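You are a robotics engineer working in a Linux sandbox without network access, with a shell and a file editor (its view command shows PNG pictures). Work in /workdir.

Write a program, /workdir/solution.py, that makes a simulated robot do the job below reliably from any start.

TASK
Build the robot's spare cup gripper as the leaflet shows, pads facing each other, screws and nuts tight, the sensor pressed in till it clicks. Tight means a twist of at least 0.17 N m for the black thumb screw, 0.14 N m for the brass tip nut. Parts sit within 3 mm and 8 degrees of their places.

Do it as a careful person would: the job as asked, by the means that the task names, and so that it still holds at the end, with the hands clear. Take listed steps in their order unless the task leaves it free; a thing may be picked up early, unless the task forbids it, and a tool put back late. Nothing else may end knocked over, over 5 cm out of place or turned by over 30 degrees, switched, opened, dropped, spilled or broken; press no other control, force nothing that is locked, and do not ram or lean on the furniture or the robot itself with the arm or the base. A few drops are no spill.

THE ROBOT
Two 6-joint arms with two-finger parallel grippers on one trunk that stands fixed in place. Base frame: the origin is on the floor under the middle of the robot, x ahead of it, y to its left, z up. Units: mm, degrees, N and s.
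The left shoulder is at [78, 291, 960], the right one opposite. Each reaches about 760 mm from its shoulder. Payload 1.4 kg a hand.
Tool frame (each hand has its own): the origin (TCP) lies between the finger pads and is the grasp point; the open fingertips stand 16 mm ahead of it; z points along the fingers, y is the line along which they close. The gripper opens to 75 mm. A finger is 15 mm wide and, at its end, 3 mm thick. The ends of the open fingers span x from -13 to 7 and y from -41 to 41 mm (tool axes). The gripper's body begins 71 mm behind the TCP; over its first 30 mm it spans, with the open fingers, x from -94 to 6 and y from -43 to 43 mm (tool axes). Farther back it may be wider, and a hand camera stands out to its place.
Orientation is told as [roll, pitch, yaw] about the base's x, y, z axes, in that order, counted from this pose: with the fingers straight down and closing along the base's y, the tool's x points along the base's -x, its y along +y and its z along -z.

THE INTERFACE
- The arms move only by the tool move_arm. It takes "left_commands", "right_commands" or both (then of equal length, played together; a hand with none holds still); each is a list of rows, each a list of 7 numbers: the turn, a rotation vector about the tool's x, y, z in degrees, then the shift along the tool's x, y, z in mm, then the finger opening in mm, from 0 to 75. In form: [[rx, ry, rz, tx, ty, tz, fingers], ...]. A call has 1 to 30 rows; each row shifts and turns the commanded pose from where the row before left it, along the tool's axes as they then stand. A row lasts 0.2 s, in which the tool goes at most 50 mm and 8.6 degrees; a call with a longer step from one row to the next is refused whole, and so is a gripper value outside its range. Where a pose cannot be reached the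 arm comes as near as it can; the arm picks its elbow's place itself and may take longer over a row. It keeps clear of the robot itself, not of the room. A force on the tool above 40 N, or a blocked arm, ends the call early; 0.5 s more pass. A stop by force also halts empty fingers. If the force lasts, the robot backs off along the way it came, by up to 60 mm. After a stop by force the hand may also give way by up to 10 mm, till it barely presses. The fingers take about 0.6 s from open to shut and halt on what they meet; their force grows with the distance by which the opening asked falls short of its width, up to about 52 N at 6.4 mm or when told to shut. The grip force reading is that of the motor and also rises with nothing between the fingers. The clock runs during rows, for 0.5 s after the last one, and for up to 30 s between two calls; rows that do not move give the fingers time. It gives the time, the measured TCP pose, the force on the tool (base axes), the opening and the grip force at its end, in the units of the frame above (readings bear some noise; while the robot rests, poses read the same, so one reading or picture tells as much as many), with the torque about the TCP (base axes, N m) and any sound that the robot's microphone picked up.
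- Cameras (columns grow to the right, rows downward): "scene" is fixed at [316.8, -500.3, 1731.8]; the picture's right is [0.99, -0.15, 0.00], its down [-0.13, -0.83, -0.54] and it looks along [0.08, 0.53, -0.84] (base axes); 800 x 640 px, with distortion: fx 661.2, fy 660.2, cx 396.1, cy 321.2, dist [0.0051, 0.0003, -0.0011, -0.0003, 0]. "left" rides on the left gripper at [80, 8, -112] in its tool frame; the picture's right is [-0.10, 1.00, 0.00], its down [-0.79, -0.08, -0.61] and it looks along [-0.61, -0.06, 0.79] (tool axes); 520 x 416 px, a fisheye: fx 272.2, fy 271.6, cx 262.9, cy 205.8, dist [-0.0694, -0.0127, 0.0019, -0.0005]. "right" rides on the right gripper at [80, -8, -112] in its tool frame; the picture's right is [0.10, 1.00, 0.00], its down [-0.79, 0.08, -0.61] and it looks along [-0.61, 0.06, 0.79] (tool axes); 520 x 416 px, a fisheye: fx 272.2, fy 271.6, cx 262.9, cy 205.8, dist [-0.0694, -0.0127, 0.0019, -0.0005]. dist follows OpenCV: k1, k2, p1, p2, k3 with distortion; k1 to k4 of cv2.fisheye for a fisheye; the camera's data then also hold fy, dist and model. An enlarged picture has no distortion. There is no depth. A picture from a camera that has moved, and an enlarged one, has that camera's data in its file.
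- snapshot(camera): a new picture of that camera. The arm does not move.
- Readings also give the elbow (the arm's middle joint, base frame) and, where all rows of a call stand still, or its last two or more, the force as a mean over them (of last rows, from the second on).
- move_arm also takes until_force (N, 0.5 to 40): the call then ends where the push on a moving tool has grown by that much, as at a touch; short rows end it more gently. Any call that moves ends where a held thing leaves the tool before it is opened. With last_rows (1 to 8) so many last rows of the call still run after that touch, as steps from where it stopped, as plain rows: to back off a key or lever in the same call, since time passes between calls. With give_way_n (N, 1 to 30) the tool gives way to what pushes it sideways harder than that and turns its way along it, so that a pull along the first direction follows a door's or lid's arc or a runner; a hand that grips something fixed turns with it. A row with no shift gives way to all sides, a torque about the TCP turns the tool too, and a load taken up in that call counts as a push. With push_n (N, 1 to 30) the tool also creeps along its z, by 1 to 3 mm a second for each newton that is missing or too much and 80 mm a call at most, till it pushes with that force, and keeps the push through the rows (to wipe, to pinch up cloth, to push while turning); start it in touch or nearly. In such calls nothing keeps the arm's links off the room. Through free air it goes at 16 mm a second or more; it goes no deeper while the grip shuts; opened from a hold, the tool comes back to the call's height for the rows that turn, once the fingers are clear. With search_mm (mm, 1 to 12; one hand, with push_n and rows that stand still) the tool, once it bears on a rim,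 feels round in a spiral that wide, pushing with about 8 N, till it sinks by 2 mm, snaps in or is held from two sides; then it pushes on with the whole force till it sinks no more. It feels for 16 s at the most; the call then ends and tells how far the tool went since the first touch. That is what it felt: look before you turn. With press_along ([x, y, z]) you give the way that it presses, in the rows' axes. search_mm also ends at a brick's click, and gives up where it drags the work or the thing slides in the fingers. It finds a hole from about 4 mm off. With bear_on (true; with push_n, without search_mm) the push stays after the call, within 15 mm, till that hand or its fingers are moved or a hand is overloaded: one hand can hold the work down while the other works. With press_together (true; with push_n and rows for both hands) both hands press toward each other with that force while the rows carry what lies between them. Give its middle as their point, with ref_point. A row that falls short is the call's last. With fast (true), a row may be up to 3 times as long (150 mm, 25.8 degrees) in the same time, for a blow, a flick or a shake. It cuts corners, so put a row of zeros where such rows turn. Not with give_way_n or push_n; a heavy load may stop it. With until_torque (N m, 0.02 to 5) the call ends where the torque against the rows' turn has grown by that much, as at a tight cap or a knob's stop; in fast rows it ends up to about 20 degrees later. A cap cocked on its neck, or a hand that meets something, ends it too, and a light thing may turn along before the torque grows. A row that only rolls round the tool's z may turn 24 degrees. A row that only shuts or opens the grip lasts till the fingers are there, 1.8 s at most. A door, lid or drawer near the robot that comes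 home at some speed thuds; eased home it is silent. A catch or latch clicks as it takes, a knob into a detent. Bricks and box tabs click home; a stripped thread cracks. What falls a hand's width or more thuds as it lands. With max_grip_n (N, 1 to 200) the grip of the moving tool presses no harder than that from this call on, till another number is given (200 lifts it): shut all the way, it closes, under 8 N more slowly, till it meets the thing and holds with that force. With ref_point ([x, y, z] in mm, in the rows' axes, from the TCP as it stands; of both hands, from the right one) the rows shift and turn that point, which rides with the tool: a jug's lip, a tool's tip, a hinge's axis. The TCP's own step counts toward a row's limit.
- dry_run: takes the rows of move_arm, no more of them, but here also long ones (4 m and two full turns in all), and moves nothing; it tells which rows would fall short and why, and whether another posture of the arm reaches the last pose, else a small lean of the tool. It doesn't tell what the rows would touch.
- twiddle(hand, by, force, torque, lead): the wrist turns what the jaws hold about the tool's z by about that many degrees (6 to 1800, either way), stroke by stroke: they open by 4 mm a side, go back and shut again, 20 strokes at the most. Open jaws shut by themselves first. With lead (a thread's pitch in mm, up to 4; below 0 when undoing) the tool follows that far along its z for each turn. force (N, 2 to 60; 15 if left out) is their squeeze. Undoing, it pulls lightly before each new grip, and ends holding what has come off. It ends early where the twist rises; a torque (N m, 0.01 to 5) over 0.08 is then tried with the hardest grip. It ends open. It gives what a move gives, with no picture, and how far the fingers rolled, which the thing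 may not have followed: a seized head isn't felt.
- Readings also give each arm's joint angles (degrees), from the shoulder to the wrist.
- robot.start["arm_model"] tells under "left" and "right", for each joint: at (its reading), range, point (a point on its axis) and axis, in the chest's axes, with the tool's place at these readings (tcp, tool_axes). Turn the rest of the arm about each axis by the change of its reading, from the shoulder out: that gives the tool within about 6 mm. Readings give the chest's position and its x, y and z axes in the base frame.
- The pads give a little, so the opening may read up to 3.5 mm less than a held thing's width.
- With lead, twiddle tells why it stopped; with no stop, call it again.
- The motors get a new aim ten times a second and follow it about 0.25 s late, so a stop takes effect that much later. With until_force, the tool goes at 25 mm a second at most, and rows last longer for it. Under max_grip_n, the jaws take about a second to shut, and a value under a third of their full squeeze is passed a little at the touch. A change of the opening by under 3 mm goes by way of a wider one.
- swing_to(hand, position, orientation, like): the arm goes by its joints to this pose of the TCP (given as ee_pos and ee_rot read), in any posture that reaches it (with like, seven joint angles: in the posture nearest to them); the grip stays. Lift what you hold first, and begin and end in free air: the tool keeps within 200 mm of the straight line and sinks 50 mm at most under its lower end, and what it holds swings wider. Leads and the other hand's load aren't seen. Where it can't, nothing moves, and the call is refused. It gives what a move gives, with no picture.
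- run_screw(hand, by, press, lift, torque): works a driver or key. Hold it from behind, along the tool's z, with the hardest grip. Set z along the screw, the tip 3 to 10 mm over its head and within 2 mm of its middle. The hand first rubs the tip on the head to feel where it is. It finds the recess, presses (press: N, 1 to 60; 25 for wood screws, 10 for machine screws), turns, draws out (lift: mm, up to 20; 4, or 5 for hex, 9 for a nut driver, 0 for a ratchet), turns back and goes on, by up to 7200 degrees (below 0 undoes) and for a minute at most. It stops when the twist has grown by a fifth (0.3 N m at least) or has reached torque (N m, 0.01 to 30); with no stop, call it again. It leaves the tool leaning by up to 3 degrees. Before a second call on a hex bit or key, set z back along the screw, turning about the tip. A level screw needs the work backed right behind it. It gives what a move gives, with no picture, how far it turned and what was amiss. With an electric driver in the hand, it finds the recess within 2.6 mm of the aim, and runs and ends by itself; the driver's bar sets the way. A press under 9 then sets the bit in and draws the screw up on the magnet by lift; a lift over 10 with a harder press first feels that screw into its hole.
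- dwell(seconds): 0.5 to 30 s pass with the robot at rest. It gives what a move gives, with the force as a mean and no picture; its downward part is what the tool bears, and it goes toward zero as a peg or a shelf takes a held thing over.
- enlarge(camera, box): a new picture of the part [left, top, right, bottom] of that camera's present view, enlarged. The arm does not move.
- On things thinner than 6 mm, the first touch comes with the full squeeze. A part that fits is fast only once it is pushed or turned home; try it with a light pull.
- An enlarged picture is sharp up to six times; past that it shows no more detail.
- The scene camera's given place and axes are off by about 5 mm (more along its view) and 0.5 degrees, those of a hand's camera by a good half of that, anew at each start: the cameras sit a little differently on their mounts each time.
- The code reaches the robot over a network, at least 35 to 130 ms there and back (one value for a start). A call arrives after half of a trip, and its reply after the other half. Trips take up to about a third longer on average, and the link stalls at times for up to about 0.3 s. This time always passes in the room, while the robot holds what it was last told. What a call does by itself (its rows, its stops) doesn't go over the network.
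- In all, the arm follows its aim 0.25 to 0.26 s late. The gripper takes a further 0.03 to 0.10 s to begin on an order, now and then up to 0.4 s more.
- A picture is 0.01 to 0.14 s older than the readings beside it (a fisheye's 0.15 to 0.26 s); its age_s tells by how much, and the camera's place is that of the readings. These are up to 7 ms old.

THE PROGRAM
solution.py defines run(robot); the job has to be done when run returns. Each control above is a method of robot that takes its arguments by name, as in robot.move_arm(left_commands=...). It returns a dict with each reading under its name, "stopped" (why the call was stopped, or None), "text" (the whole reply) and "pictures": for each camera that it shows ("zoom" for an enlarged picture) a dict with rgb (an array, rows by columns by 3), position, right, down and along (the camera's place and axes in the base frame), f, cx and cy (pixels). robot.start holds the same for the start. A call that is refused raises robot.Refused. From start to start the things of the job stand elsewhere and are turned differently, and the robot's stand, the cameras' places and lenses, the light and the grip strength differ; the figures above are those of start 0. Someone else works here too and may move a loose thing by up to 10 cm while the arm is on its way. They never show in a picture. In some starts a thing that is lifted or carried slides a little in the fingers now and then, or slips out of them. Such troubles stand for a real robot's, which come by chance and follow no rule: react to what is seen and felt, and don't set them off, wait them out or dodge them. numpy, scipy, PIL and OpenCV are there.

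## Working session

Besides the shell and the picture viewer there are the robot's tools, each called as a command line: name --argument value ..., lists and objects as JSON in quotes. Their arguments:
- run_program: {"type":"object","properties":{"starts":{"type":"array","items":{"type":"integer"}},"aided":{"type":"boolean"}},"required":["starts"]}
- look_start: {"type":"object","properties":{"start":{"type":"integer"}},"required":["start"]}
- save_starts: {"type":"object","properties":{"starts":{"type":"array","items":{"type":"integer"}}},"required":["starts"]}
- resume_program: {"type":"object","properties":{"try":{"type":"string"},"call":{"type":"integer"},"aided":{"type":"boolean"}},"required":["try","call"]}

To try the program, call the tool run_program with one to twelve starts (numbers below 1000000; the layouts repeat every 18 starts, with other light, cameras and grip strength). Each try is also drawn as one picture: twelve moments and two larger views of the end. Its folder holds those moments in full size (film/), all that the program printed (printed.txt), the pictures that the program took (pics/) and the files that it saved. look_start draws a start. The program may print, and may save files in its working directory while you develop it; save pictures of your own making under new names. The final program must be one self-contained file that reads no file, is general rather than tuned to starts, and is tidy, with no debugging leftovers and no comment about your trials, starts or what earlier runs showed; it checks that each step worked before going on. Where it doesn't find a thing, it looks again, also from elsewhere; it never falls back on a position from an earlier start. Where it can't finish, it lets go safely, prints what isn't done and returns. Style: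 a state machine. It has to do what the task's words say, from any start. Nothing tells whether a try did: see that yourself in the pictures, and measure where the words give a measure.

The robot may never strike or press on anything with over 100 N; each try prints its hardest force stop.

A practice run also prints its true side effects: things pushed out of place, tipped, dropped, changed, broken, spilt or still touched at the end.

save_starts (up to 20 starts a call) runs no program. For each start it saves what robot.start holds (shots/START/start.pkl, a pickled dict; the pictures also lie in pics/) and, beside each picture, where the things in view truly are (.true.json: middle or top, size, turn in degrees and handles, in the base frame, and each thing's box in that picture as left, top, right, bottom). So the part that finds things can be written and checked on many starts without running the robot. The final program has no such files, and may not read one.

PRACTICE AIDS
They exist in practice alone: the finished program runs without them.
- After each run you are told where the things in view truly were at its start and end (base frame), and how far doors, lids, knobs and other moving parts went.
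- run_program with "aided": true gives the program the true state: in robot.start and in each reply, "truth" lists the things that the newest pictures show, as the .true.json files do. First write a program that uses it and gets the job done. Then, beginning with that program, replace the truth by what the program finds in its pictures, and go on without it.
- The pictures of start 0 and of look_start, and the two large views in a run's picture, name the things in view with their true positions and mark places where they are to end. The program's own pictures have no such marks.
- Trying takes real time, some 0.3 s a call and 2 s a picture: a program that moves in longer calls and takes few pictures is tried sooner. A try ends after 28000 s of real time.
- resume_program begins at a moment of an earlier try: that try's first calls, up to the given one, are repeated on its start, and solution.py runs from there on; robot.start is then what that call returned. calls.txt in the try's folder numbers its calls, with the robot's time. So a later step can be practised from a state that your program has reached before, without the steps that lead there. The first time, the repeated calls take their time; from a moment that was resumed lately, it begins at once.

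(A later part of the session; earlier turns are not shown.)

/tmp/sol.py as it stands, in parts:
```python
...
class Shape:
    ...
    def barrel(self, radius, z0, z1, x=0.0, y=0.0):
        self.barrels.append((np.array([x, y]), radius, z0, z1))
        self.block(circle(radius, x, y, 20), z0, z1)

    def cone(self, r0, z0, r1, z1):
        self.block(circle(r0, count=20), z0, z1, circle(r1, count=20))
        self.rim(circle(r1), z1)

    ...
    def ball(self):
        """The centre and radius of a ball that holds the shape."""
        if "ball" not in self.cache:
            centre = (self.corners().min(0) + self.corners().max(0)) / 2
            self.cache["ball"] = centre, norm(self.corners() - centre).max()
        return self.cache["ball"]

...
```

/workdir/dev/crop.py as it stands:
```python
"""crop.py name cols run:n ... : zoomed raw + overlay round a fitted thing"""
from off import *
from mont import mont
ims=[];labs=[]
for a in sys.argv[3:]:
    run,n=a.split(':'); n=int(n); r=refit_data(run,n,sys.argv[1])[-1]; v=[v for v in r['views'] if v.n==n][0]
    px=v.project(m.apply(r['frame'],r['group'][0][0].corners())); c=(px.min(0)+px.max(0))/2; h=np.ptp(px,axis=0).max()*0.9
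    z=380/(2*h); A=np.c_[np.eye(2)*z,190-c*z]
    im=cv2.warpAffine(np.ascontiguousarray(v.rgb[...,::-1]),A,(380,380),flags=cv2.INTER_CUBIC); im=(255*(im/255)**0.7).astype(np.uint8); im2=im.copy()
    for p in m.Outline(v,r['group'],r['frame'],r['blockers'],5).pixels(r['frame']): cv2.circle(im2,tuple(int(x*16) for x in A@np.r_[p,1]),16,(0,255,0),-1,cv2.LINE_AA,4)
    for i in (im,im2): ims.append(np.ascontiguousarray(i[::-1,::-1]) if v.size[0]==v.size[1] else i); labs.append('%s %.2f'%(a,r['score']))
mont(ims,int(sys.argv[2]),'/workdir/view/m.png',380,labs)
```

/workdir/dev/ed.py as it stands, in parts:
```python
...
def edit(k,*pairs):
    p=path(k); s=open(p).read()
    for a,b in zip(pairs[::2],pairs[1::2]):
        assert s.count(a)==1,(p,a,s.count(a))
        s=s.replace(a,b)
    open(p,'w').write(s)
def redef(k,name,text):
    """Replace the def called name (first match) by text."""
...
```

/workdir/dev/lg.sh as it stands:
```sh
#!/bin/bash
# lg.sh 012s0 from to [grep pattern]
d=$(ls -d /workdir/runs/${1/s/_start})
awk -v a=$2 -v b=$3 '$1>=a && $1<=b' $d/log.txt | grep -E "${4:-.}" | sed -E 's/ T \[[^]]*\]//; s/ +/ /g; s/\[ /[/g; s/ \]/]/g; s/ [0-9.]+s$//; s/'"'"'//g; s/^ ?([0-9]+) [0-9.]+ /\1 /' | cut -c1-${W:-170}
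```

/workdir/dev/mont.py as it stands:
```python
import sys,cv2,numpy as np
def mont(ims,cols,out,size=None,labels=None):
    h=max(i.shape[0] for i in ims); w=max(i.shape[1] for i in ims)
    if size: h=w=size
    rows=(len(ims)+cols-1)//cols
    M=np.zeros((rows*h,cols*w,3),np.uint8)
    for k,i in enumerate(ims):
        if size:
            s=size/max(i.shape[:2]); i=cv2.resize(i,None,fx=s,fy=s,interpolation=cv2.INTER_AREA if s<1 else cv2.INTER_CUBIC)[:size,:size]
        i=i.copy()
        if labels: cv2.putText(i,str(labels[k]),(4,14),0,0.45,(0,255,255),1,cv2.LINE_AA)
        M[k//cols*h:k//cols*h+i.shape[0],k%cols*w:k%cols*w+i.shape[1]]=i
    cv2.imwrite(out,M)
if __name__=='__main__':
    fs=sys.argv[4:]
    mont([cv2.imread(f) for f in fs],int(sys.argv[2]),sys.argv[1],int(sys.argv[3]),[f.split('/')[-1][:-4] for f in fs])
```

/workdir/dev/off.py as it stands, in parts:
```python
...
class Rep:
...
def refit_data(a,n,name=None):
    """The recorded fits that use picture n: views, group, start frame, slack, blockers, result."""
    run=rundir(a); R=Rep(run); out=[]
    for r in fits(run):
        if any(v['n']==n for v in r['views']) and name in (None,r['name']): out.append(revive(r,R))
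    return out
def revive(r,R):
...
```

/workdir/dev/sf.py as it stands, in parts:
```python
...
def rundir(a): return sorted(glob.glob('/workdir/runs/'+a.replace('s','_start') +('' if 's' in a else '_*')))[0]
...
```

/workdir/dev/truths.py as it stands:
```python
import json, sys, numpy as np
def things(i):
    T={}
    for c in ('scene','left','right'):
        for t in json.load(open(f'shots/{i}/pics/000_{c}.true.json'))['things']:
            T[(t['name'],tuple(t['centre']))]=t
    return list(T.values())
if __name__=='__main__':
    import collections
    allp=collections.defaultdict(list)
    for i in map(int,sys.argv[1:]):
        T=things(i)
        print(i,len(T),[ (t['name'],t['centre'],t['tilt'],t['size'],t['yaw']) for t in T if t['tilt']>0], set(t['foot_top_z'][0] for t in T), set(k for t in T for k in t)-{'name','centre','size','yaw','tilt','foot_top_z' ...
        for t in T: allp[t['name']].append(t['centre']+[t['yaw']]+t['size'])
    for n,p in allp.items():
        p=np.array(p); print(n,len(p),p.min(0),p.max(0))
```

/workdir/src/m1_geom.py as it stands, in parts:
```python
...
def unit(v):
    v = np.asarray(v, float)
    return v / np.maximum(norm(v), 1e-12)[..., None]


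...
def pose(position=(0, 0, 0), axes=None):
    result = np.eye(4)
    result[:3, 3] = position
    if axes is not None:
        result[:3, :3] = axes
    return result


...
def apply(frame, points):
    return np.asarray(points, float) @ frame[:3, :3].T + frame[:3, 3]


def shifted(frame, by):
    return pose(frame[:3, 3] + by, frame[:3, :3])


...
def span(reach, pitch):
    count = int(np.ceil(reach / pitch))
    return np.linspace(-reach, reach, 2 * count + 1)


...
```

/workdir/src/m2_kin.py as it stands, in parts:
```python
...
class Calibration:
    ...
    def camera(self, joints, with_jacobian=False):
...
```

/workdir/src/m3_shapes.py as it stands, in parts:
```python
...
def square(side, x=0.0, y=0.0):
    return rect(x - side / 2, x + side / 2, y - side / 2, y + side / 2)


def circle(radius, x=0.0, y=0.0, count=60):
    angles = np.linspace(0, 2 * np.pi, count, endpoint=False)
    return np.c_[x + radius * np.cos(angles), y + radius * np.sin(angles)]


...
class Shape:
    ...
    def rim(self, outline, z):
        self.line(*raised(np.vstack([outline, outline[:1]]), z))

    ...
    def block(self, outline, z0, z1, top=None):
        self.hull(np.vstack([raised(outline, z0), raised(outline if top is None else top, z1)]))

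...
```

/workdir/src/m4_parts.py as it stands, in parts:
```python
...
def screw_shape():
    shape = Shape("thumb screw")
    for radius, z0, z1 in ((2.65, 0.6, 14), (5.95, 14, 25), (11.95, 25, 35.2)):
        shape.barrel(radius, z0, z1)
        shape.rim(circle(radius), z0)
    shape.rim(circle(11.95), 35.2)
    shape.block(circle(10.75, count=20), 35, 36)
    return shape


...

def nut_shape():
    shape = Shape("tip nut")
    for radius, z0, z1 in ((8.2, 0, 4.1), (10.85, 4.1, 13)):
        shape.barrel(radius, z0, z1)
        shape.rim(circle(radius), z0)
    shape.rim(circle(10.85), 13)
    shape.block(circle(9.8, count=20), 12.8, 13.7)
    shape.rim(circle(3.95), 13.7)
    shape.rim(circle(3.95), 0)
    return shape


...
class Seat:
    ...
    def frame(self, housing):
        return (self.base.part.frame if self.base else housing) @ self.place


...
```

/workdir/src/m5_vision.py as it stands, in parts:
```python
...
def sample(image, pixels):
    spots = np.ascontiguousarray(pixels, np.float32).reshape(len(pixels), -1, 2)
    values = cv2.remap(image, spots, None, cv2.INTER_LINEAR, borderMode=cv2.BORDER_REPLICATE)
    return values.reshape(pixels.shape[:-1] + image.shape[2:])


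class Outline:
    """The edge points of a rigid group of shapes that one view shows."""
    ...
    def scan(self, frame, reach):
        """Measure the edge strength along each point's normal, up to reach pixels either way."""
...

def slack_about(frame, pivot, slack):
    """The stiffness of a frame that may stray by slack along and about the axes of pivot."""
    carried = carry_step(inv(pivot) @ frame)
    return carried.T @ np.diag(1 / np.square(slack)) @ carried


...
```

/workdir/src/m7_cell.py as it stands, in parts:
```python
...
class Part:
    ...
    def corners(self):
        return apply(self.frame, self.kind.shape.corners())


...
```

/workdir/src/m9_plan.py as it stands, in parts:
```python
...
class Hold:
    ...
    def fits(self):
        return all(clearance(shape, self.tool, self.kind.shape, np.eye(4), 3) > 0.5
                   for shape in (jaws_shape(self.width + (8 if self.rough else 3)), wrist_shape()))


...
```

View /workdir/view/m.png

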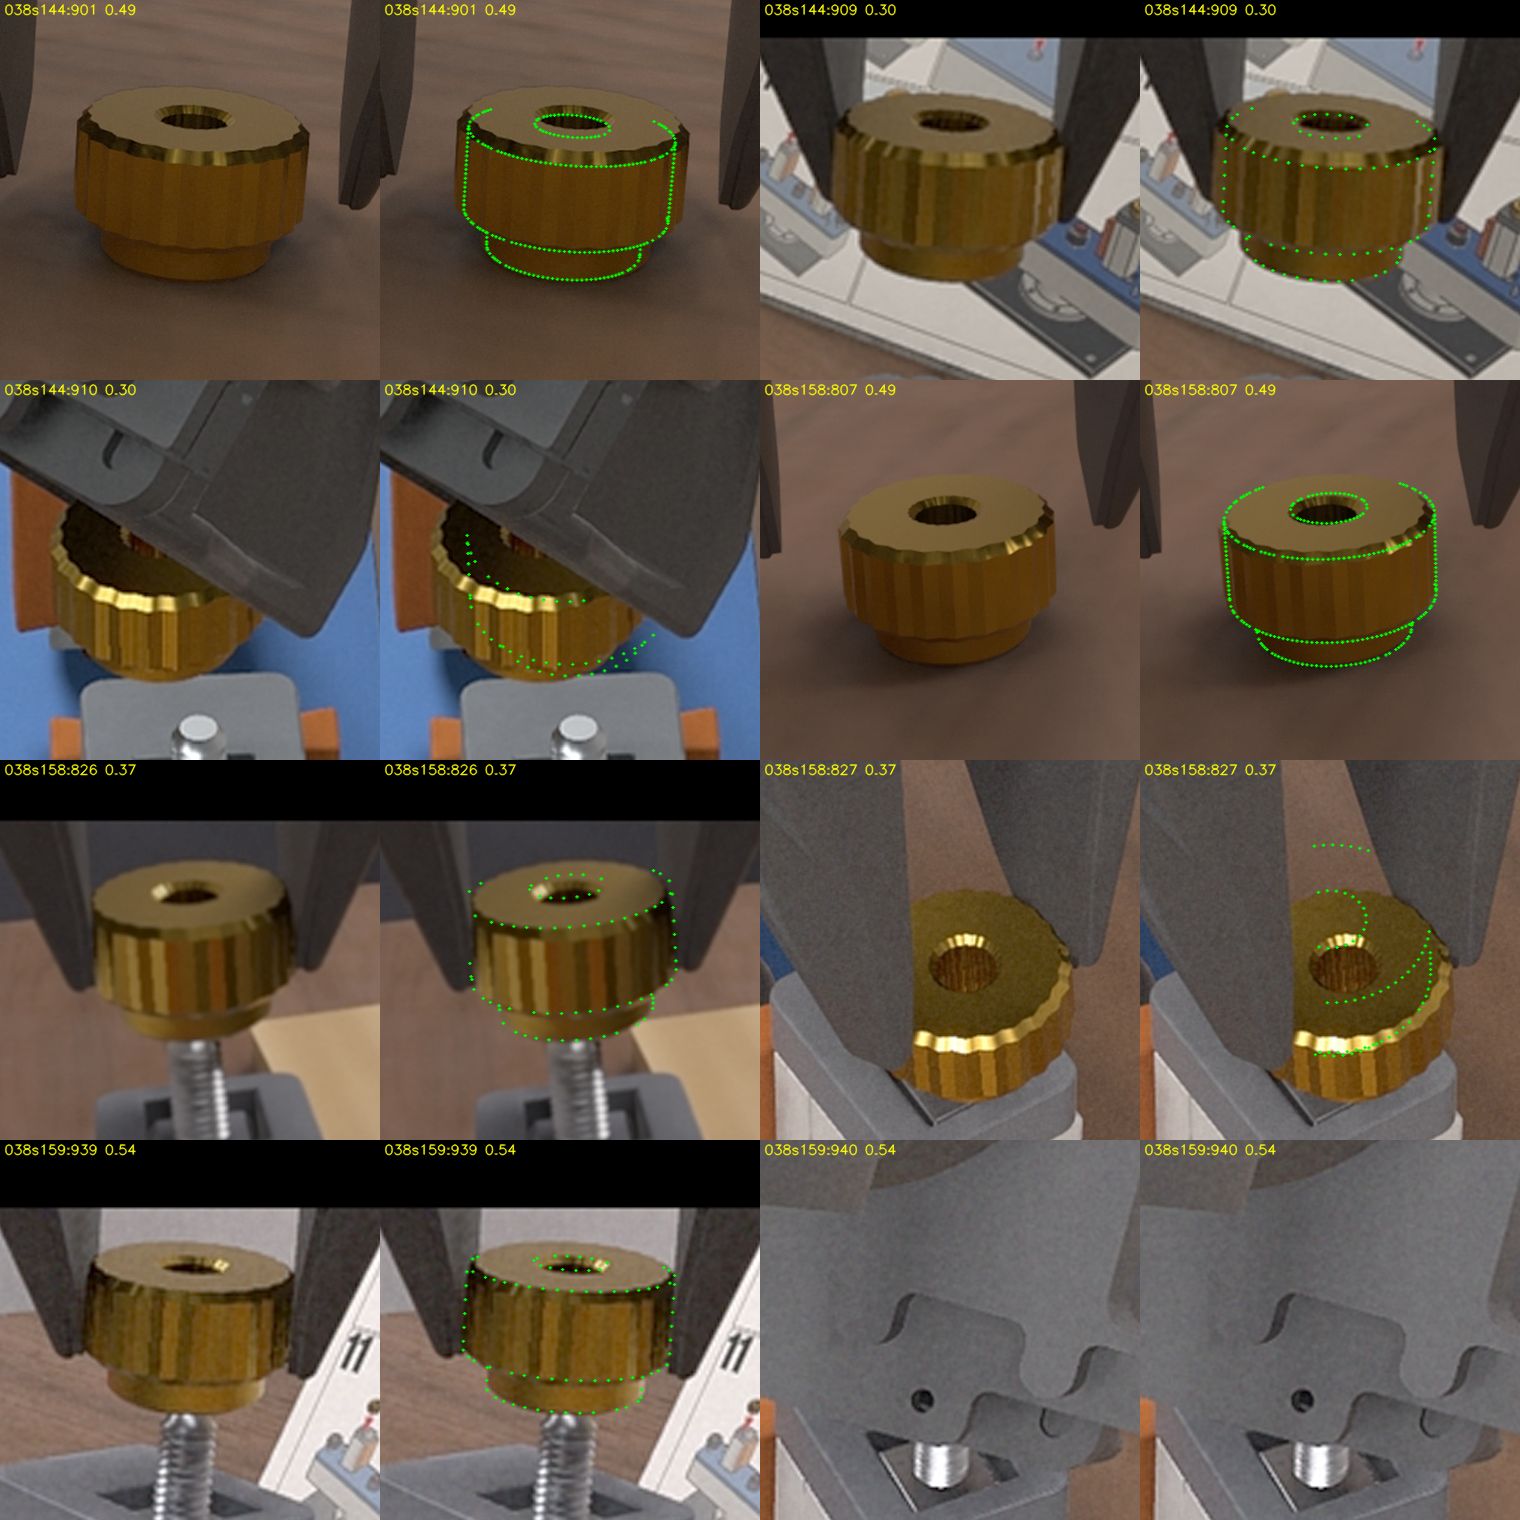

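```bash
cd /workdir/dev && cat > d_dep.py <<'E'
from off import *
def profile(r,v,ds=np.arange(-16,16.1,2)):
    fr=r['frame']; c=m.apply(fr,r['group'][0][0].ball()[0]); los=m.unit(c-v.camera[:3,3]); out=[]
    ax=np.linalg.svd(los[None])[2][[1,2,0]].T; ax[:,0]*=np.linalg.det(ax)
    for d in ds:
        f=m.shifted(fr,los*d); sl=m.slack_about(f,m.pose(c+los*d,ax),(2,2,0.05,1,1,1))
        out.append(m.fit([v],r['group'],f,sl,r['blockers'],(8,4,3),spacing=4).score)
    return np.array(out)
if __name__=='__main__':
  print(' '*13,*['%3d'%d for d in np.arange(-16,16.1,2)])
  for a in sys.argv[2:]:
    run,n=a.split(':'); n=int(n); r=refit_data(run,n,sys.argv[1])[-1]; v=[v for v in r['views'] if v.n==n][0]
    print('%13s'%a,*['%3d'%(100*s) for s in profile(r,v)])
E
OMP_NUM_THREADS=1 python d_dep.py "tip nut" 038s144:897 038s144:901 038s144:909 038s158:804 038s158:807 038s158:826 038s159:939 038s147:1253
```

```text
              -16 -14 -12 -10  -8  -6  -4  -2   0   2   4   6   8  10  12  14  16
  038s144:897  50  51  51  51  53  51  42  41  42  42  40  37  37  36  36  35  31
  038s144:901  51  51  52  53  55  54  47  51  47  47  49  54  51  41  37  28  24
  038s144:909  49  47  43  45  49  51  50  45  39  37  33  31  28  30  27  26  22
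  038s158:804  39  42  43  47  49  50  50  51  51  50  46  40  38  37  37  33  32
  038s158:807  11  18  25  20  18  46  37  47  47  50  53  51  43  45  45  38  38
  038s158:826  25  27  30  33  35  34  36  39  42  45  48  47  44  37  39  37  34
  038s159:939  32  38  39  41  39  43  47  49  52  51  51  46  44  40  35  37  37
 038s147:1253  55  60  61  51  50  57  60  61  61  58  57  53  53  50  50  48  45
```

```bash
cd /workdir/dev && cat ../src/m3_shapes.py | sed -n 1,125p; cat dims.py; cd ..; python dev/truths.py 0 | grep -E "nut|screw" | cut -c1-200
```

```text
from m1_geom import *


# ----------------------------------------------------------------------------
# Shapes: edges to match in pictures, convex blocks that hide edges and need clearance
# ----------------------------------------------------------------------------

def rect(x0, x1, y0, y1, radius=0.0):
    corners = [(x1, y1), (x0, y1), (x0, y0), (x1, y0)]
    if not radius:
        return np.array(corners, float)
    arcs = []
    for k, (corner, inward) in enumerate(zip(corners, [(-1, -1), (1, -1), (1, 1), (-1, 1)])):
        angles = np.radians(np.linspace(0, 90, 7) + 90 * k)
        arcs.append(corner + radius * (np.array(inward) + np.c_[np.cos(angles), np.sin(angles)]))
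    return np.vstack(arcs)


def square(side, x=0.0, y=0.0):
    return rect(x - side / 2, x + side / 2, y - side / 2, y + side / 2)


def circle(radius, x=0.0, y=0.0, count=60):
    angles = np.linspace(0, 2 * np.pi, count, endpoint=False)
    return np.c_[x + radius * np.cos(angles), y + radius * np.sin(angles)]


def raised(outline, z):
    return np.c_[outline, np.full(len(outline), float(z))]


class Shape:
    def __init__(self, name):
        self.name = name
        self.paths, self.barrels, self.blocks = [], [], []
        self.cache = {}

    def line(self, *points):
        self.paths.append(np.array(points, float))

    def rim(self, outline, z):
        self.line(*raised(np.vstack([outline, outline[:1]]), z))

    def uprights(self, outline, z0, z1):
        for x, y in outline:
            self.line((x, y, z0), (x, y, z1))

    def hull(self, points):
        hull = ConvexHull(points)
        self.blocks.append((hull.points[hull.vertices], np.unique(hull.equations.round(5), axis=0)))

    def block(self, outline, z0, z1, top=None):
        self.hull(np.vstack([raised(outline, z0), raised(outline if top is None else top, z1)]))

    def box(self, outline, z0, z1):
        self.block(outline, z0, z1)
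        self.rim(outline, z0)
        self.rim(outline, z1)
        self.uprights(outline, z0, z1)

    def pierced(self, outer, inner, z0, z1):
        """Four blocks round a rectangular opening."""
        low, high = inner.min(0), inner.max(0)
        for axis in (0, 1):
            for clamp, limit in ((np.minimum, low[axis]), (np.maximum, high[axis])):
                part = outer.copy()
                part[:, axis] = clamp(part[:, axis], limit)
                self.block(part, z0, z1)

    def barrel(self, radius, z0, z1, x=0.0, y=0.0):
        self.barrels.append((np.array([x, y]), radius, z0, z1))
        self.block(circle(radius, x, y, 20), z0, z1)

    def cone(self, r0, z0, r1, z1):
        self.block(circle(r0, count=20), z0, z1, circle(r1, count=20))
        self.rim(circle(r1), z1)

    def add(self, other, place):
        """Take in the edges and blocks of another shape; place may mirror it."""
        for path in other.paths:
            self.line(*apply(place, path))
        for points, _ in other.blocks:
            self.hull(apply(place, points))

    def corners(self):
        if "corners" not in self.cache:
            self.cache["corners"] = np.vstack([points for points, _ in self.blocks])
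        return self.cache["corners"]

    def ball(self):
        """The centre and radius of a ball that holds the shape."""
        if "ball" not in self.cache:
            centre = (self.corners().min(0) + self.corners().max(0)) / 2
            self.cache["ball"] = centre, norm(self.corners() - centre).max()
        return self.cache["ball"]

    def cloud(self):
        """Points along the edges of all blocks."""
        if "cloud" not in self.cache:
            strands = [self.corners()]
            for points, planes in self.blocks:
                touching = (np.abs(points @ planes[:, :3].T + planes[:, 3]) < 0.01).astype(int)
                for a, b in zip(*np.nonzero(np.triu(touching @ touching.T, 1) > 1)):
                    count = min(int(norm(points[a] - points[b]) / 7), 20)
                    strands.append(np.linspace(points[a], points[b], count + 2)[1:-1])
            points = np.vstack(strands)
            self.cache["cloud"] = points[np.unique((points / 2).round(), axis=0, return_index=True)[1]]
        return self.cache["cloud"]

    def planes(self):
        if "planes" not in self.cache:
            sizes = [len(planes) for _, planes in self.blocks]
            self.cache["planes"] = (np.vstack([planes for _, planes in self.blocks]).astype(np.float32),
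                                    np.cumsum([0] + sizes[:-1]))
        return self.cache["planes"]

    def distance(self, points):
        """A lower bound on how far each point lies outside; below 0 inside."""
        planes, firsts = self.planes()
        heights = np.asarray(points, np.float32) @ planes[:, :3].T + planes[:, 3]
        return np.maximum.reduceat(heights, firsts, axis=-1).min(-1)

    def hides(self, points, eye, grow):
        """Which of the points this shape, grown by so much, hides from the eye."""
        planes, firsts = self.planes()
from util import *
def refine(build,P,free,obs,iters=3,reach=5,slack=(30,30,30,10,10,10),verbose=True,minscore=0.3):
    """obs: list of dict(views, frame, blockers). build(P)->group"""
    P=dict(P)
    for it in range(iters):
        g=build(P); gs=[build({**P,k:P[k]+1e-4}) for k in free]
        A=np.eye(len(free))*0.5; b=np.zeros(len(free)); sc=[]
        for o in obs:
            bl=o.get('blockers',()); sl=o.get('slack',slack)
            F=fit(o['views'],g,o['frame'],sl,bl,reaches=(6,3),anchor=o.get('anchor')); o['frame']=F.frame; o['score']=F.score; sc.append(F.score)
            if F.score<minscore: continue
            Js,Jp,W,M=[],[],[],[]
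            for v in o['views']:
                ol=Outline(v,g,F.frame,bl,4)
                if len(ol.points)<5: continue
                ol.scan(F.frame,reach+2); off,q=ol.peaks()
                w=q*np.exp(-.5*(off/(reach/2))**2); k=w.argmax(1); m=off[np.arange(len(k)),k]; w=w.max(1)
                from scipy.spatial import cKDTree
                J=[]
                for g2 in gs:
                    eye=apply(inv(F.frame),v.camera[:3,3]); pts=[]
                    for sh,pl in g2:
                        mm=v.mm_per_pixel(apply(F.frame@pl,sh.corners().mean(0)))
                        sh.hides=lambda p,e,gr: np.zeros(len(p),bool)
                        pts.append(apply(pl,sh.edge_points(apply(inv(pl),eye),4*mm)[0]))
                    pts=np.vstack(pts); d,i=cKDTree(pts).query(ol.points)
                    J.append(((v.project(apply(F.frame,pts[i]))-ol.origins)*ol.normals).sum(1)/1e-4*(d<2e-3))
                Jp.append(np.array(J).T); Js.append(ol.jacobian(F.frame)); W.append(w); M.append(m)
            if not Js: continue
            Js,Jp,W,M=np.vstack(Js),np.vstack(Jp),np.concatenate(W),np.concatenate(M)
            Hs=np.linalg.inv(Js.T@(Js*W[:,None])+np.diag(1/np.square(sl))); C=Jp.T@(Js*W[:,None])
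            A+=Jp.T@(Jp*W[:,None])-C@Hs@C.T; b+=Jp.T@(W*M)-C@Hs@(Js.T@(W*M))
        d=np.linalg.solve(A,b); sd=np.sqrt(np.diag(np.linalg.inv(A)))
        for k,x in zip(free,d): P[k]+=x
    if verbose: print('score %.2f'%np.median(sc),' '.join('%s=%.2f(%.2f)'%(k,P[k],s) for k,s in zip(free,sd)))
    return P
def grid(*axes): return np.array(list(itertools.product(*axes)),float)
def locate(v,g,frame,rng=30,bl=(),yaws=(0,),slack=(30,30,30,10,10,10)):
    mm=v.mm_per_pixel(frame[:3,3]); best=None
    for yaw in yaws:
        fr=frame@flat(yaw=yaw)
        a=np.arange(-rng,rng+.01,4*mm); S=grid(a,a,[0])@((fr[:3,:3].T@v.camera[:3,:3]).T if slack[2]>1 else np.eye(3)); S=np.c_[S,0*S]
        s=sweep([v],g,fr,S,bl,blur=5,spacing=14)
        F=fit([v],g,fr@step(S[s.argmax()]),slack,bl,reaches=(16,8,4))
        if best is None or F.score>best.score: best=F
    return best
def fingers(op):
    s=Shape('f')
    for sg in (1,-1):
        s.hull([(x,sg*(op/2+y),z) for z,xs,ys in ((17,(-8,8),(-1,5)),(-72,(-50,8),(-1,30))) for x in xs for y in ys])
    s.hull([(x,y,z) for x in (-94,6) for y in (-60,60) for z in (-68,-100)])
    return s
black thumb screw 2 [472. -29. 758.  81.  24.  24.  36.] [589. 227. 758. 167.  24.  24.  36.]
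brass tip nut 1 [ 573. -100.  747.  -66.   22.   22.   14.] [ 573. -100.  747.  -66.   22.   22.   14.]
```

```bash
cd /workdir/dev && for s in 144 153 156 158; do W=120 ./lg.sh 038s$s 700 1700 "fit tip nut search_along" | sort -k12,12n | tail -1; done; python crop.py "tip nut" 4 038s158:800 038s158:801 $(W=120 ./lg.sh 038s153 700 1700 "fit tip nut search_along" | sort -k13,13n | tail -1 | awk '{print "038s153:"$1-1, "038s153:"$1}') $(W=120 ./lg.sh 038s156 700 1700 "fit tip nut search_along" | sort -k13,13n | tail -1 | awk '{print "038s156:"$1-1, "038s156:"$1}') && echo ok
```

```text
994 fit tip nut search_along<sight_seated [(l, 993), (s, 994)] score 0.54 n 180 d [0.25 -0.06 0.51 1.75 0.09 -0.]
1339 fit tip nut search_along<sight_seated [(l, 1338), (s, 1339)] score 0.46 n 143 d [0.43 0.04 0.28 -0.36 -0.68 0.06]
990 fit tip nut search_along<sight_seated [(r, 989), (s, 990)] score 0.46 n 62 d [-0.02 -0.01 0.04 0.21 -0.26 0.01]
801 fit tip nut search_along<sight_seated [(l, 800), (s, 801)] score 0.51 n 205 d [0.49 0.22 0.08 1.52 0.69 0.07]
ok
```

View /workdir/view/m.png

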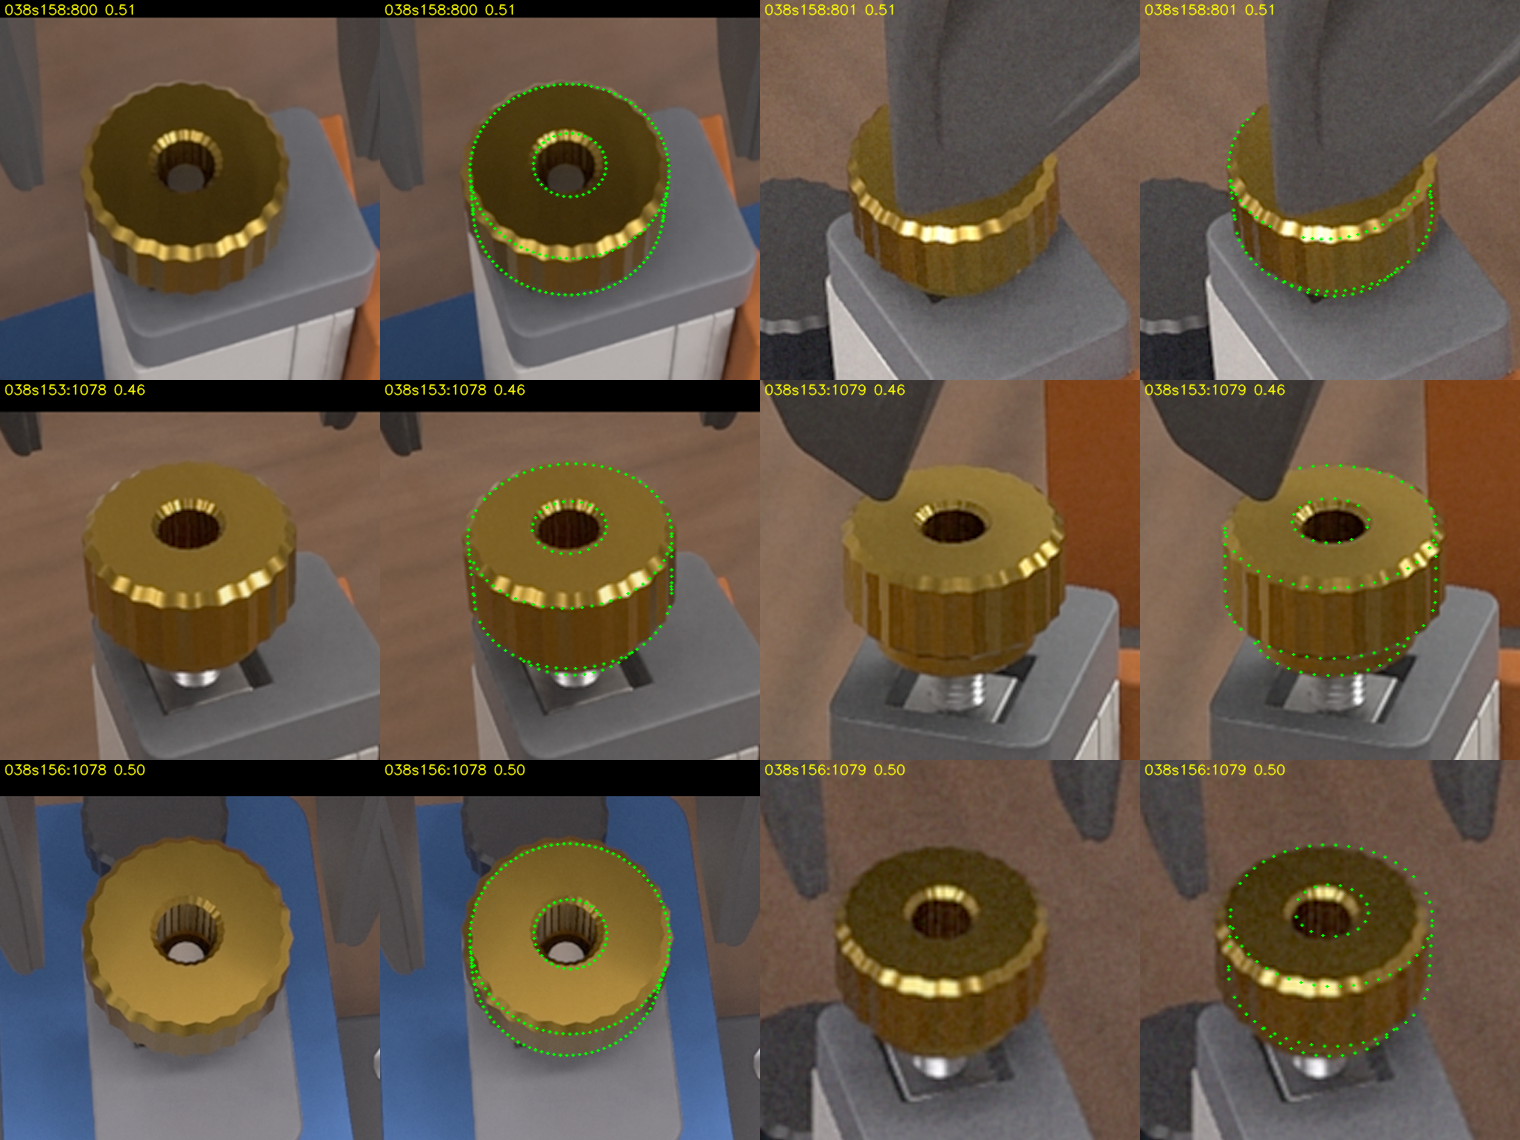

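```bash
cd /workdir/dev && sed -n 125,165p ../src/m3_shapes.py; cat > d_nut.py <<'E'
from off import *
import random
name=sys.argv[1]
obs=[]
for s in (144,146,147,151,153,154,156,158,159):
    run=rundir('038s%d'%s); R=Rep(run)
    F=[r for r in fits(run) if r['name']==name and ('sight_seated' in r['who']) and r['score']>0.4]
    random.seed(s); 
    for r in random.sample(F,6): obs.append(revive(r,R))
# mean edge quality against radius, for each ring/barrel, after centring each view on its own
rings={'tip nut':[('rim',11,13),('rim',11,4),('bar',11.2,4,13),('rim',10,14),('rim',4,14),('rim',3.1,13.1),('rim',8,0),('bar',8,0,4)],
 'thumb screw':[('rim',12,35),('rim',12,25),('bar',12.2,25,35),('rim',11,36),('rim',6,14),('bar',6,14,25)]}[name]
ds=np.arange(-1,1.01,.1); print(' '*20,*['%4.1f'%d for d in ds])
V=[]
for o in obs:
    for v in o['views']:
        f=m.fit([v],o['group'],o['frame'],(1,1,.05,.3,.3,.3),o['blockers'],(8,5))
        if f.count>40 and f.score>.35: V.append((v,f.frame,o))
print(len(V))
for ring in rings:
    tot=np.zeros(len(ds)); n=0
    for v,fr,o in V:
        def mk(r):
            s=m.Shape('x')
            if ring[0]=='rim': s.rim(m.circle(r),ring[2])
            else: s.barrels.append((np.zeros(2),r,*ring[2:]))
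            s.block(m.square(.1),5,5.1); return s
        ol=m.Outline(v,[(mk(ring[1]),np.eye(4))],fr,o['blockers']+([(o['group'][0][0],fr,-.9)] if ring[1]>5 else []),4)
        if len(ol.points)<3: continue
        P=ol.points.copy(); rad=m.unit(P*(1,1,0))
        for k,d in enumerate(ds):
            ol.points=P+rad*d; ol.scan(fr,1); tot[k]+=np.sqrt(ol.strength[:,1]).sum()
        n+=len(P)
    print('%-20s'%' '.join(map(str,ring)),*['%4.0f'%(10*t/max(n,1)) for t in tot],n)
E
OMP_NUM_THREADS=1 python d_nut.py "tip nut"; OMP_NUM_THREADS=1 python d_nut.py "thumb screw"
```

```text
        planes, firsts = self.planes()
        heights = points.astype(np.float32) @ planes[:, :3].T + (planes[:, 3] - np.float32(grow))
        rates = (planes[:, :3] @ eye + planes[:, 3] - grow).astype(np.float32) - heights
        rates[np.abs(rates) < 1e-6] = 1e-6
        crossing = -heights / rates
        enter = np.maximum.reduceat(np.where(rates < 0, crossing, 0), firsts, axis=1)
        leave = np.minimum.reduceat(np.where(rates > 0, crossing, 1), firsts, axis=1)
        return (np.maximum(enter, 0) < np.minimum(leave, 1)).any(1)

    def edge_points(self, eye, spacing):
        """Points on the edges that the eye sees, their directions and the number of their edge."""
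        spacing = 2 ** (round(2 * np.log2(spacing)) / 2)
        if spacing not in self.cache:
            self.cache[spacing] = [along_path(path, spacing) for path in self.paths]
        strands = list(self.cache[spacing])
        for centre, radius, z0, z1 in self.barrels:
            away = eye[:2] - centre
            opening = np.arccos(min(1.0, radius / max(norm(away), 1e-6)))
            for angle in np.arctan2(away[1], away[0]) + np.array([opening, -opening]):
                x, y = centre + radius * np.array([np.cos(angle), np.sin(angle)])
                strands.append(along_path(np.array([(x, y, z0), (x, y, z1)]), spacing))
        points = np.vstack([strand[0] for strand in strands])
        directions = np.vstack([strand[1] for strand in strands])
        numbers = np.repeat(np.arange(len(strands)), [len(strand[0]) for strand in strands])
        across = norm(np.cross(directions, unit(points - eye)))
        seen = (np.arange(len(points)) * 0.618 % 1 < across + 0.1) & (across > 0.15)
        seen[seen] = ~self.hides(points[seen], eye, -0.06)
        return points[seen], directions[seen], numbers[seen]


def along_path(path, spacing):
    legs = np.diff(path, axis=0)
    ends = np.r_[0, np.cumsum(norm(legs))]
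    count = max(int(round(ends[-1] / spacing)), 8 if len(path) > 8 else 1)
    at = (np.arange(count) + 0.5) * ends[-1] / count
    leg = np.searchsorted(ends, at) - 1
    directions = unit(legs)[leg]
    return path[leg] + directions * (at - ends[leg])[:, None], directions


def clearance(shape, frame, other, other_frame, enough):
                     -1.0 -0.9 -0.8 -0.7 -0.6 -0.5 -0.4 -0.3 -0.2 -0.1 -0.0  0.1  0.2  0.3  0.4  0.5  0.6  0.7  0.8  0.9  1.0
83
rim 11 13              23   23   24   25   27   29   32   35   38   40   41   42   41   40   38   35   32   29   26   23   21 5424
rim 11 4               19   20   21   22   23   25   26   27   28   29   29   28   27   26   25   24   23   22   22   21   21 3425
bar 11.2 4 13          26   25   25   24   25   27   29   31   33   35   37   38   38   36   33   29   25   21   18   16   14 1100
rim 10 14              15   15   16   18   20   23   26   30   34   37   39   41   41   40   38   36   33   30   27   25   24 5024
rim 4 14               30   30   29   30   32   35   38   41   42   43   42   40   36   32   27   23   20   17   15   14   13 2050
rim 3.1 13.1           21   22   23   25   27   29   33   36   40   43   46   47   47   45   42   38   34   30   27   25   24 1599
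rim 8 0                14   15   16   17   18   19   21   23   25   26   28   29   30   30   30   29   29   28   27   26   26 1681
bar 8 0 4              17   17   18   19   21   22   24   26   28   29   30   32   32   32   32   31   30   30   29   29   28 94
                     -1.0 -0.9 -0.8 -0.7 -0.6 -0.5 -0.4 -0.3 -0.2 -0.1 -0.0  0.1  0.2  0.3  0.4  0.5  0.6  0.7  0.8  0.9  1.0
75
rim 12 35              14   15   16   18   21   24   28   31   32   33   32   30   28   25   23   21   20   19   18   18   17 5940
rim 12 25              15   16   18   20   23   26   29   32   34   35   34   32   29   26   23   21   19   18   17   16   15 3644
bar 12.2 25 35         17   18   19   24   30   39   47   52   52   47   38   28   21   16   14   13   13   13   13   13   13 1473
rim 11 36              16   17   19   22   25   29   32   35   36   36   34   32   29   27   26   24   23   22   21   20   19 5496
rim 6 14               14   14   14   15   16   18   20   22   25   27   28   28   26   23   20   17   16   15   14   13   13 1361
bar 6 14 25            14   15   15   16   17   19   21   25   29   32   33   32   28   23   19   16   14   12   12   12   12 777
```

```bash
cd /workdir/dev && cat ed.py && cat > e1.py <<'E'
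from ed import *
redef('m4','nut_shape','''def nut_shape():
    shape = Shape("tip nut")
    shape.barrel(8.3, 0, 4)
    shape.barrels.append((np.zeros(2), 11.35, 4, 13))
    shape.block(circle(11, count=20), 4, 13)
    shape.block(circle(11, count=20), 13, 13.3, circle(10.7, count=20))
    for radius, z in ((3.9, 0), (8.3, 0), (11, 4), (11.1, 13), (10.15, 14), (3.9, 14)):
        shape.rim(circle(radius), z)
    shape.block(circle(11, count=20), 13, 14, circle(10.1, count=20))
    return shape
''')
edit('m4','''    shape.block(circle(11, count=20), 13, 13.3, circle(10.7, count=20))
    for radius''','''    shape.block(circle(11, count=20), 13, 14, circle(10.1, count=20))
    for radius''','''        shape.rim(circle(radius), z)
    shape.block(circle(11, count=20), 13, 14, circle(10.1, count=20))
''','''        shape.rim(circle(radius), z)
''','''    shape.rim(circle(11.95), 35.2)
    shape.block(circle(10.75, count=20), 35, 36)
''','''    shape.rim(circle(11.95), 35)
    shape.cone(11.9, 35, 10.85, 36)
''','(11.95, 25, 35.2)','(11.95, 25, 35)')
E
python e1.py; OMP_NUM_THREADS=1 python d_dep.py "tip nut" 038s144:897 038s144:901 038s144:909 038s158:804 038s158:807 038s158:826 038s159:939 038s147:1253
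```

```text
import glob
def path(k): return glob.glob('/workdir/src/%s*.py'%k)[0]
def edit(k,*pairs):
    p=path(k); s=open(p).read()
    for a,b in zip(pairs[::2],pairs[1::2]):
        assert s.count(a)==1,(p,a,s.count(a))
        s=s.replace(a,b)
    open(p,'w').write(s)
def redef(k,name,text):
    """Replace the def called name (first match) by text."""
    import re
    p=path(k); L=open(p).read().split('\n')
    i=[n for n,l in enumerate(L) if re.match(r'\s*(def|class) %s\\b'.replace('\\\\','\\')%name,l)][0]; ind=len(L[i])-len(L[i].lstrip()); j=i+1
    while j<len(L) and (not L[j].strip() or len(L[j])-len(L[j].lstrip())>ind): j+=1
    while not L[j-1].strip(): j-=1
    if not text: j+=1
    L[i:j]=text.strip('\n').split('\n') if text else []
    open(p,'w').write('\n'.join(L))
              -16 -14 -12 -10  -8  -6  -4  -2   0   2   4   6   8  10  12  14  16
  038s144:897  42  46  50  52  53  55  53  48  45  43  38  36  33  30  28  28  30
  038s144:901  47  53  57  61  62  62  60  55  47  49  49  43  40  39  37  34  30
  038s144:909  26  34  36  43  51  58  60  58  54  49  43  41  42  40  38  37  35
  038s158:804  32  35  38  40  42  44  48  50  52  53  50  46  42  40  37  33  30
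  038s158:807  20  20  21  21  27  30  38  45  50  56  57  57  55  52  48  42  39
  038s158:826  20  21  25  26  27  29  32  34  39  43  51  58  59  55  49  44  37
  038s159:939  33  34  34  35  37  43  45  46  49  50  47  46  51  45  44  42  39
 038s147:1253  52  53  56  56  59  60  61  63  63  62  63  61  61  61  59  57  56
```

```bash
cd /workdir/dev && grep -n "def span" -A6 ../src/m1_geom.py; cat > e1.py <<'E'
from ed import *
edit('m5','''def slack_about(frame, pivot, slack):''','''def search_in_depth(views, group, frame, doubt, stiffness, blockers=()):
    """Fit a group whose distance from the first view's camera is in doubt by about so much; its size tells."""
    sight = unit(apply(frame, group[0][0].ball()[0]) - views[0].camera[:3, 3])
    along = np.r_[sight @ frame[:3, :3], 0, 0, 0]
    stiffness = stiffness + 100 * np.outer(along, along)

    def fit_at(depth):
        return fit(views, group, shifted(frame, sight * depth), stiffness, blockers, (8, 4, 3), spacing=5.0)

    depths = span(2.5 * doubt, 1.7)
    odds = np.exp([60 * fit_at(depth).score - 0.5 * (depth / doubt) ** 2 for depth in depths])
    return fit_at(odds @ depths / odds.sum())


def slack_about(frame, pivot, slack):''')
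E
python e1.py; cat > d_dep2.py <<'E'
from off import *
import time
for s in sys.argv[1:]:
    run=rundir('038s'+s); R=Rep(run); out=[]; t=time.time()
    for r in fits(run):
        if not r['who'].startswith('refit<') or 'set_down' in r['who'] or r['score']<.33: continue
        r=revive(r,R); v=r['views'][0]; fr=r['frame']; c=m.apply(fr,r['group'][0][0].ball()[0])
        sn=-m.unit(c-v.camera[:3,3])[2]; doubt=2.5/max(sn,.4)
        f=m.search_in_depth([v],r['group'],fr,doubt,m.slack_about(fr,m.pose(c),(3,3,3,.5,.5,3)),r['blockers'])
        low=m.apply(f.frame,r['group'][0][0].corners())[:,2].min()
        d=(f.frame-fr)[:3,3]@m.unit(c-v.camera[:3,3])
        txt='e%2d d%5.1f z%5.1f %.2f>%.2f'%(np.degrees(np.arcsin(sn)),d,low-740,r['score'],f.score)
        if 'recognise' in r['who']: out.append('%4d %-6s '%(v.n,r['name'].split()[-1])+txt)
        else: out[-1]+=' | '+txt
    print(s,round(time.time()-t)); print('\n'.join(out))
E
OMP_NUM_THREADS=1 python d_dep2.py 144 147 159
```

```text
105:def span(reach, pitch):
106-    count = int(np.ceil(reach / pitch))
107-    return np.linspace(-reach, reach, 2 * count + 1)
108-
109-
110-def turns(vectors):
111-    """Many turns at once, as poses."""
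144 14
  61 pinion e41 d -0.4 z  2.2 0.81>0.82 | e38 d  0.3 z  1.8 0.88>0.88
  88 rack   e61 d  0.8 z  0.1 0.65>0.65 | e52 d -0.0 z  0.7 0.67>0.66
 132 rack   e41 d -2.6 z  2.4 0.63>0.65 | e31 d -3.1 z  2.9 0.66>0.71
 165 dowel  e61 d  0.3 z  5.8 0.84>0.83 | e58 d -0.4 z  6.6 0.87>0.89
 194 dowel  e53 d  4.6 z  3.0 0.63>0.66 | e48 d  1.4 z  5.3 0.66>0.67
 229 cover  e42 d  0.0 z 10.9 0.81>0.81 | e37 d  0.0 z 10.9 0.83>0.83
 267 screw  e46 d -1.0 z  0.4 0.66>0.67 | e40 d -0.7 z  0.5 0.71>0.70
 416 screw  e45 d -0.5 z  1.2 0.70>0.69 | e38 d  0.7 z  0.0 0.68>0.69
 437 screw  e81 d -1.6 z  3.4 0.66>0.69 | e79 d -1.8 z  3.9 0.65>0.63
 560 sensor e43 d -0.1 z  1.1 0.66>0.66 | e39 d  0.2 z  0.9 0.69>0.68
 593 finger e46 d -0.0 z  2.6 0.87>0.89 | e38 d  0.2 z  1.7 0.82>0.83
 618 finger e48 d -0.0 z  1.3 0.88>0.90 | e40 d  0.2 z  0.6 0.82>0.82
 651 finger e35 d -0.0 z  1.2 0.88>0.91 | e24 d -0.0 z  1.5 0.85>0.85
 675 finger e48 d  0.0 z  1.3 0.89>0.91 | e36 d  0.1 z  0.6 0.79>0.81
 712 pad    e50 d -0.1 z  2.5 0.83>0.84 | e35 d  0.1 z  2.2 0.84>0.84
 733 pad    e48 d -0.0 z  0.4 0.81>0.82 | e32 d  0.0 z  0.3 0.82>0.81
 772 pad    e70 d -0.6 z  0.9 0.81>0.81 | e63 d -0.4 z  0.8 0.83>0.83
 796 pad    e47 d -0.0 z  0.6 0.74>0.75 | e31 d  0.2 z  0.7 0.68>0.68
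 831 plate  e52 d  0.4 z -1.7 0.86>0.87 | e47 d  0.1 z -1.4 0.87>0.86
 865 plate  e43 d  1.2 z -1.1 0.80>0.81 | e38 d  0.4 z -1.0 0.81>0.81
 897 nut    e27 d -5.9 z  1.6 0.45>0.54 | e20 d -6.5 z  1.4 0.49>0.62
 938 nut    e52 d  0.1 z 15.8 0.58>0.54 | e47 d -1.0 z 16.8 0.54>0.64
1037 nut    e27 d -0.3 z  0.9 0.44>0.53 | e20 d -0.3 z  0.8 0.53>0.61
147 17
  62 pinion e36 d  1.1 z -1.9 0.82>0.83 | e29 d  0.2 z -1.4 0.88>0.87
 115 rack   e41 d  0.5 z -1.3 0.70>0.70 | e28 d  0.4 z -1.3 0.72>0.71
 151 rack   e22 d -0.2 z  1.2 0.64>0.64 | e10 d  0.3 z  0.3 0.67>0.66
 182 rack   e39 d  0.3 z -0.7 0.66>0.63 | e28 d -0.2 z  0.2 0.71>0.70
 225 dowel  e62 d  0.0 z  5.4 0.93>0.93 | e58 d -0.9 z  6.2 0.91>0.91
 258 dowel  e24 d -2.7 z  6.7 0.79>0.81 | e17 d  0.3 z  5.7 0.89>0.88
 306 cover  e23 d -0.0 z 11.8 0.75>0.76 | e18 d  0.0 z 11.5 0.81>0.80
 329 cover  e30 d  0.0 z 14.5 0.75>0.76 | e25 d  0.0 z 14.9 0.76>0.75
 406 screw  e46 d -1.2 z  0.6 0.67>0.64 | e41 d -0.7 z  0.5 0.65>0.64
 507 screw  e31 d -0.8 z  0.4 0.70>0.66 | e23 d -1.4 z  0.7 0.65>0.61
 675 sensor e37 d  0.1 z  0.9 0.67>0.68 | e30 d -0.1 z  0.9 0.72>0.73
 716 finger e46 d -0.1 z  0.9 0.83>0.86 | e32 d -0.1 z  0.9 0.79>0.81
 777 finger e35 d -0.0 z -0.0 0.86>0.87 | e24 d  0.0 z -0.4 0.84>0.85
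 794 finger e36 d -0.0 z -1.1 0.87>0.89 | e23 d -0.1 z -0.2 0.83>0.84
 833 pad    e42 d -0.0 z -0.0 0.84>0.84 | e32 d  0.0 z -0.1 0.82>0.82
 899 pad    e27 d -0.5 z -0.4 0.69>0.71 | e16 d -1.7 z  1.4 0.59>0.70
 949 plate  e41 d  2.3 z -2.5 0.81>0.85 | e34 d -2.7 z  0.2 0.77>0.84
1031 plate  e43 d  0.5 z -0.6 0.83>0.84 | e38 d  0.0 z  0.1 0.82>0.81
1052 plate  e32 d  0.1 z -0.8 0.84>0.84 | e24 d  0.6 z -1.3 0.76>0.77
1106 nut    e36 d -0.5 z  2.3 0.48>0.56 | e29 d -0.3 z  2.2 0.47>0.61
1232 nut    e17 d -5.5 z  1.2 0.52>0.65 | e 9 d -8.4 z  1.4 0.52>0.75
1402 nut    e61 d -3.4 z  3.7 0.44>0.57 | e57 d -2.4 z  2.9 0.43>0.57
1428 nut    e27 d  1.8 z -0.1 0.43>0.56 | e19 d  3.4 z -0.1 0.50>0.60
159 15
  60 pad    e42 d  0.6 z -2.0 0.75>0.75 | e32 d  0.8 z -2.6 0.76>0.76
  80 pinion e44 d  0.6 z -1.2 0.79>0.80 | e40 d  0.9 z -1.5 0.86>0.86
 110 rack   e49 d  0.2 z  0.6 0.68>0.67 | e40 d -0.1 z  1.1 0.72>0.72
 142 rack   e44 d -0.4 z  1.5 0.63>0.64 | e33 d -0.1 z  1.5 0.66>0.67
 160 rack   e64 d -0.5 z  1.2 0.59>0.59 | e55 d -0.3 z  1.3 0.62>0.60
 178 rack   e63 d -0.6 z  1.4 0.58>0.57 | e54 d -0.3 z  1.6 0.61>0.61
 214 dowel  e62 d -0.1 z  5.9 0.81>0.84 | e58 d -1.0 z  6.9 0.90>0.92
 247 dowel  e64 d  0.0 z  4.9 0.88>0.87 | e59 d -0.1 z  5.0 0.80>0.80
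 280 cover  e44 d  0.0 z 10.5 0.83>0.83 | e38 d  0.1 z 10.0 0.82>0.84
 329 screw  e63 d -0.3 z -2.3 0.63>0.58 | e60 d -1.7 z -0.8 0.64>0.63
 446 screw  e47 d -0.7 z -0.8 0.70>0.65 | e42 d -1.6 z  0.3 0.66>0.67
 589 sensor e18 d  0.0 z -0.5 0.64>0.68 | e 7 d  0.5 z -0.9 0.71>0.67
 606 sensor e79 d  0.2 z -0.9 0.63>0.63 | e78 d -0.3 z -0.2 0.58>0.58
 642 finger e39 d -0.0 z  0.3 0.88>0.90 | e29 d  0.0 z -0.1 0.85>0.84
 676 finger e49 d  0.0 z  1.4 0.92>0.91 | e41 d  0.0 z  1.2 0.87>0.88
 699 finger e57 d -0.0 z  1.1 0.91>0.89 | e50 d  0.2 z  0.3 0.86>0.88
 735 pad    e71 d  0.2 z -0.7 0.82>0.81 | e66 d  0.1 z -0.8 0.83>0.82
 764 pad    e38 d  0.0 z -0.5 0.80>0.80 | e27 d -0.0 z -0.6 0.79>0.79
 782 pad    e50 d  0.0 z -0.1 0.81>0.81 | e34 d -0.1 z  0.6 0.73>0.73
 822 plate  e53 d  0.4 z -1.9 0.84>0.84 | e48 d -1.6 z -0.6 0.79>0.81
 854 plate  e35 d  0.6 z -0.8 0.81>0.81 | e27 d -1.3 z  0.5 0.76>0.77
 874 plate  e44 d  0.9 z -1.0 0.81>0.81 | e40 d  0.2 z -0.7 0.82>0.82
 907 nut    e27 d  1.2 z -0.6 0.51>0.54 | e19 d  4.0 z -1.2 0.53>0.59
1128 nut    e39 d  0.8 z  0.8 0.49>0.60 | e32 d  1.7 z  0.0 0.53>0.60
1149 nut    e54 d -0.3 z  1.5 0.52>0.59 | e48 d  0.5 z  1.0 0.50>0.63
```

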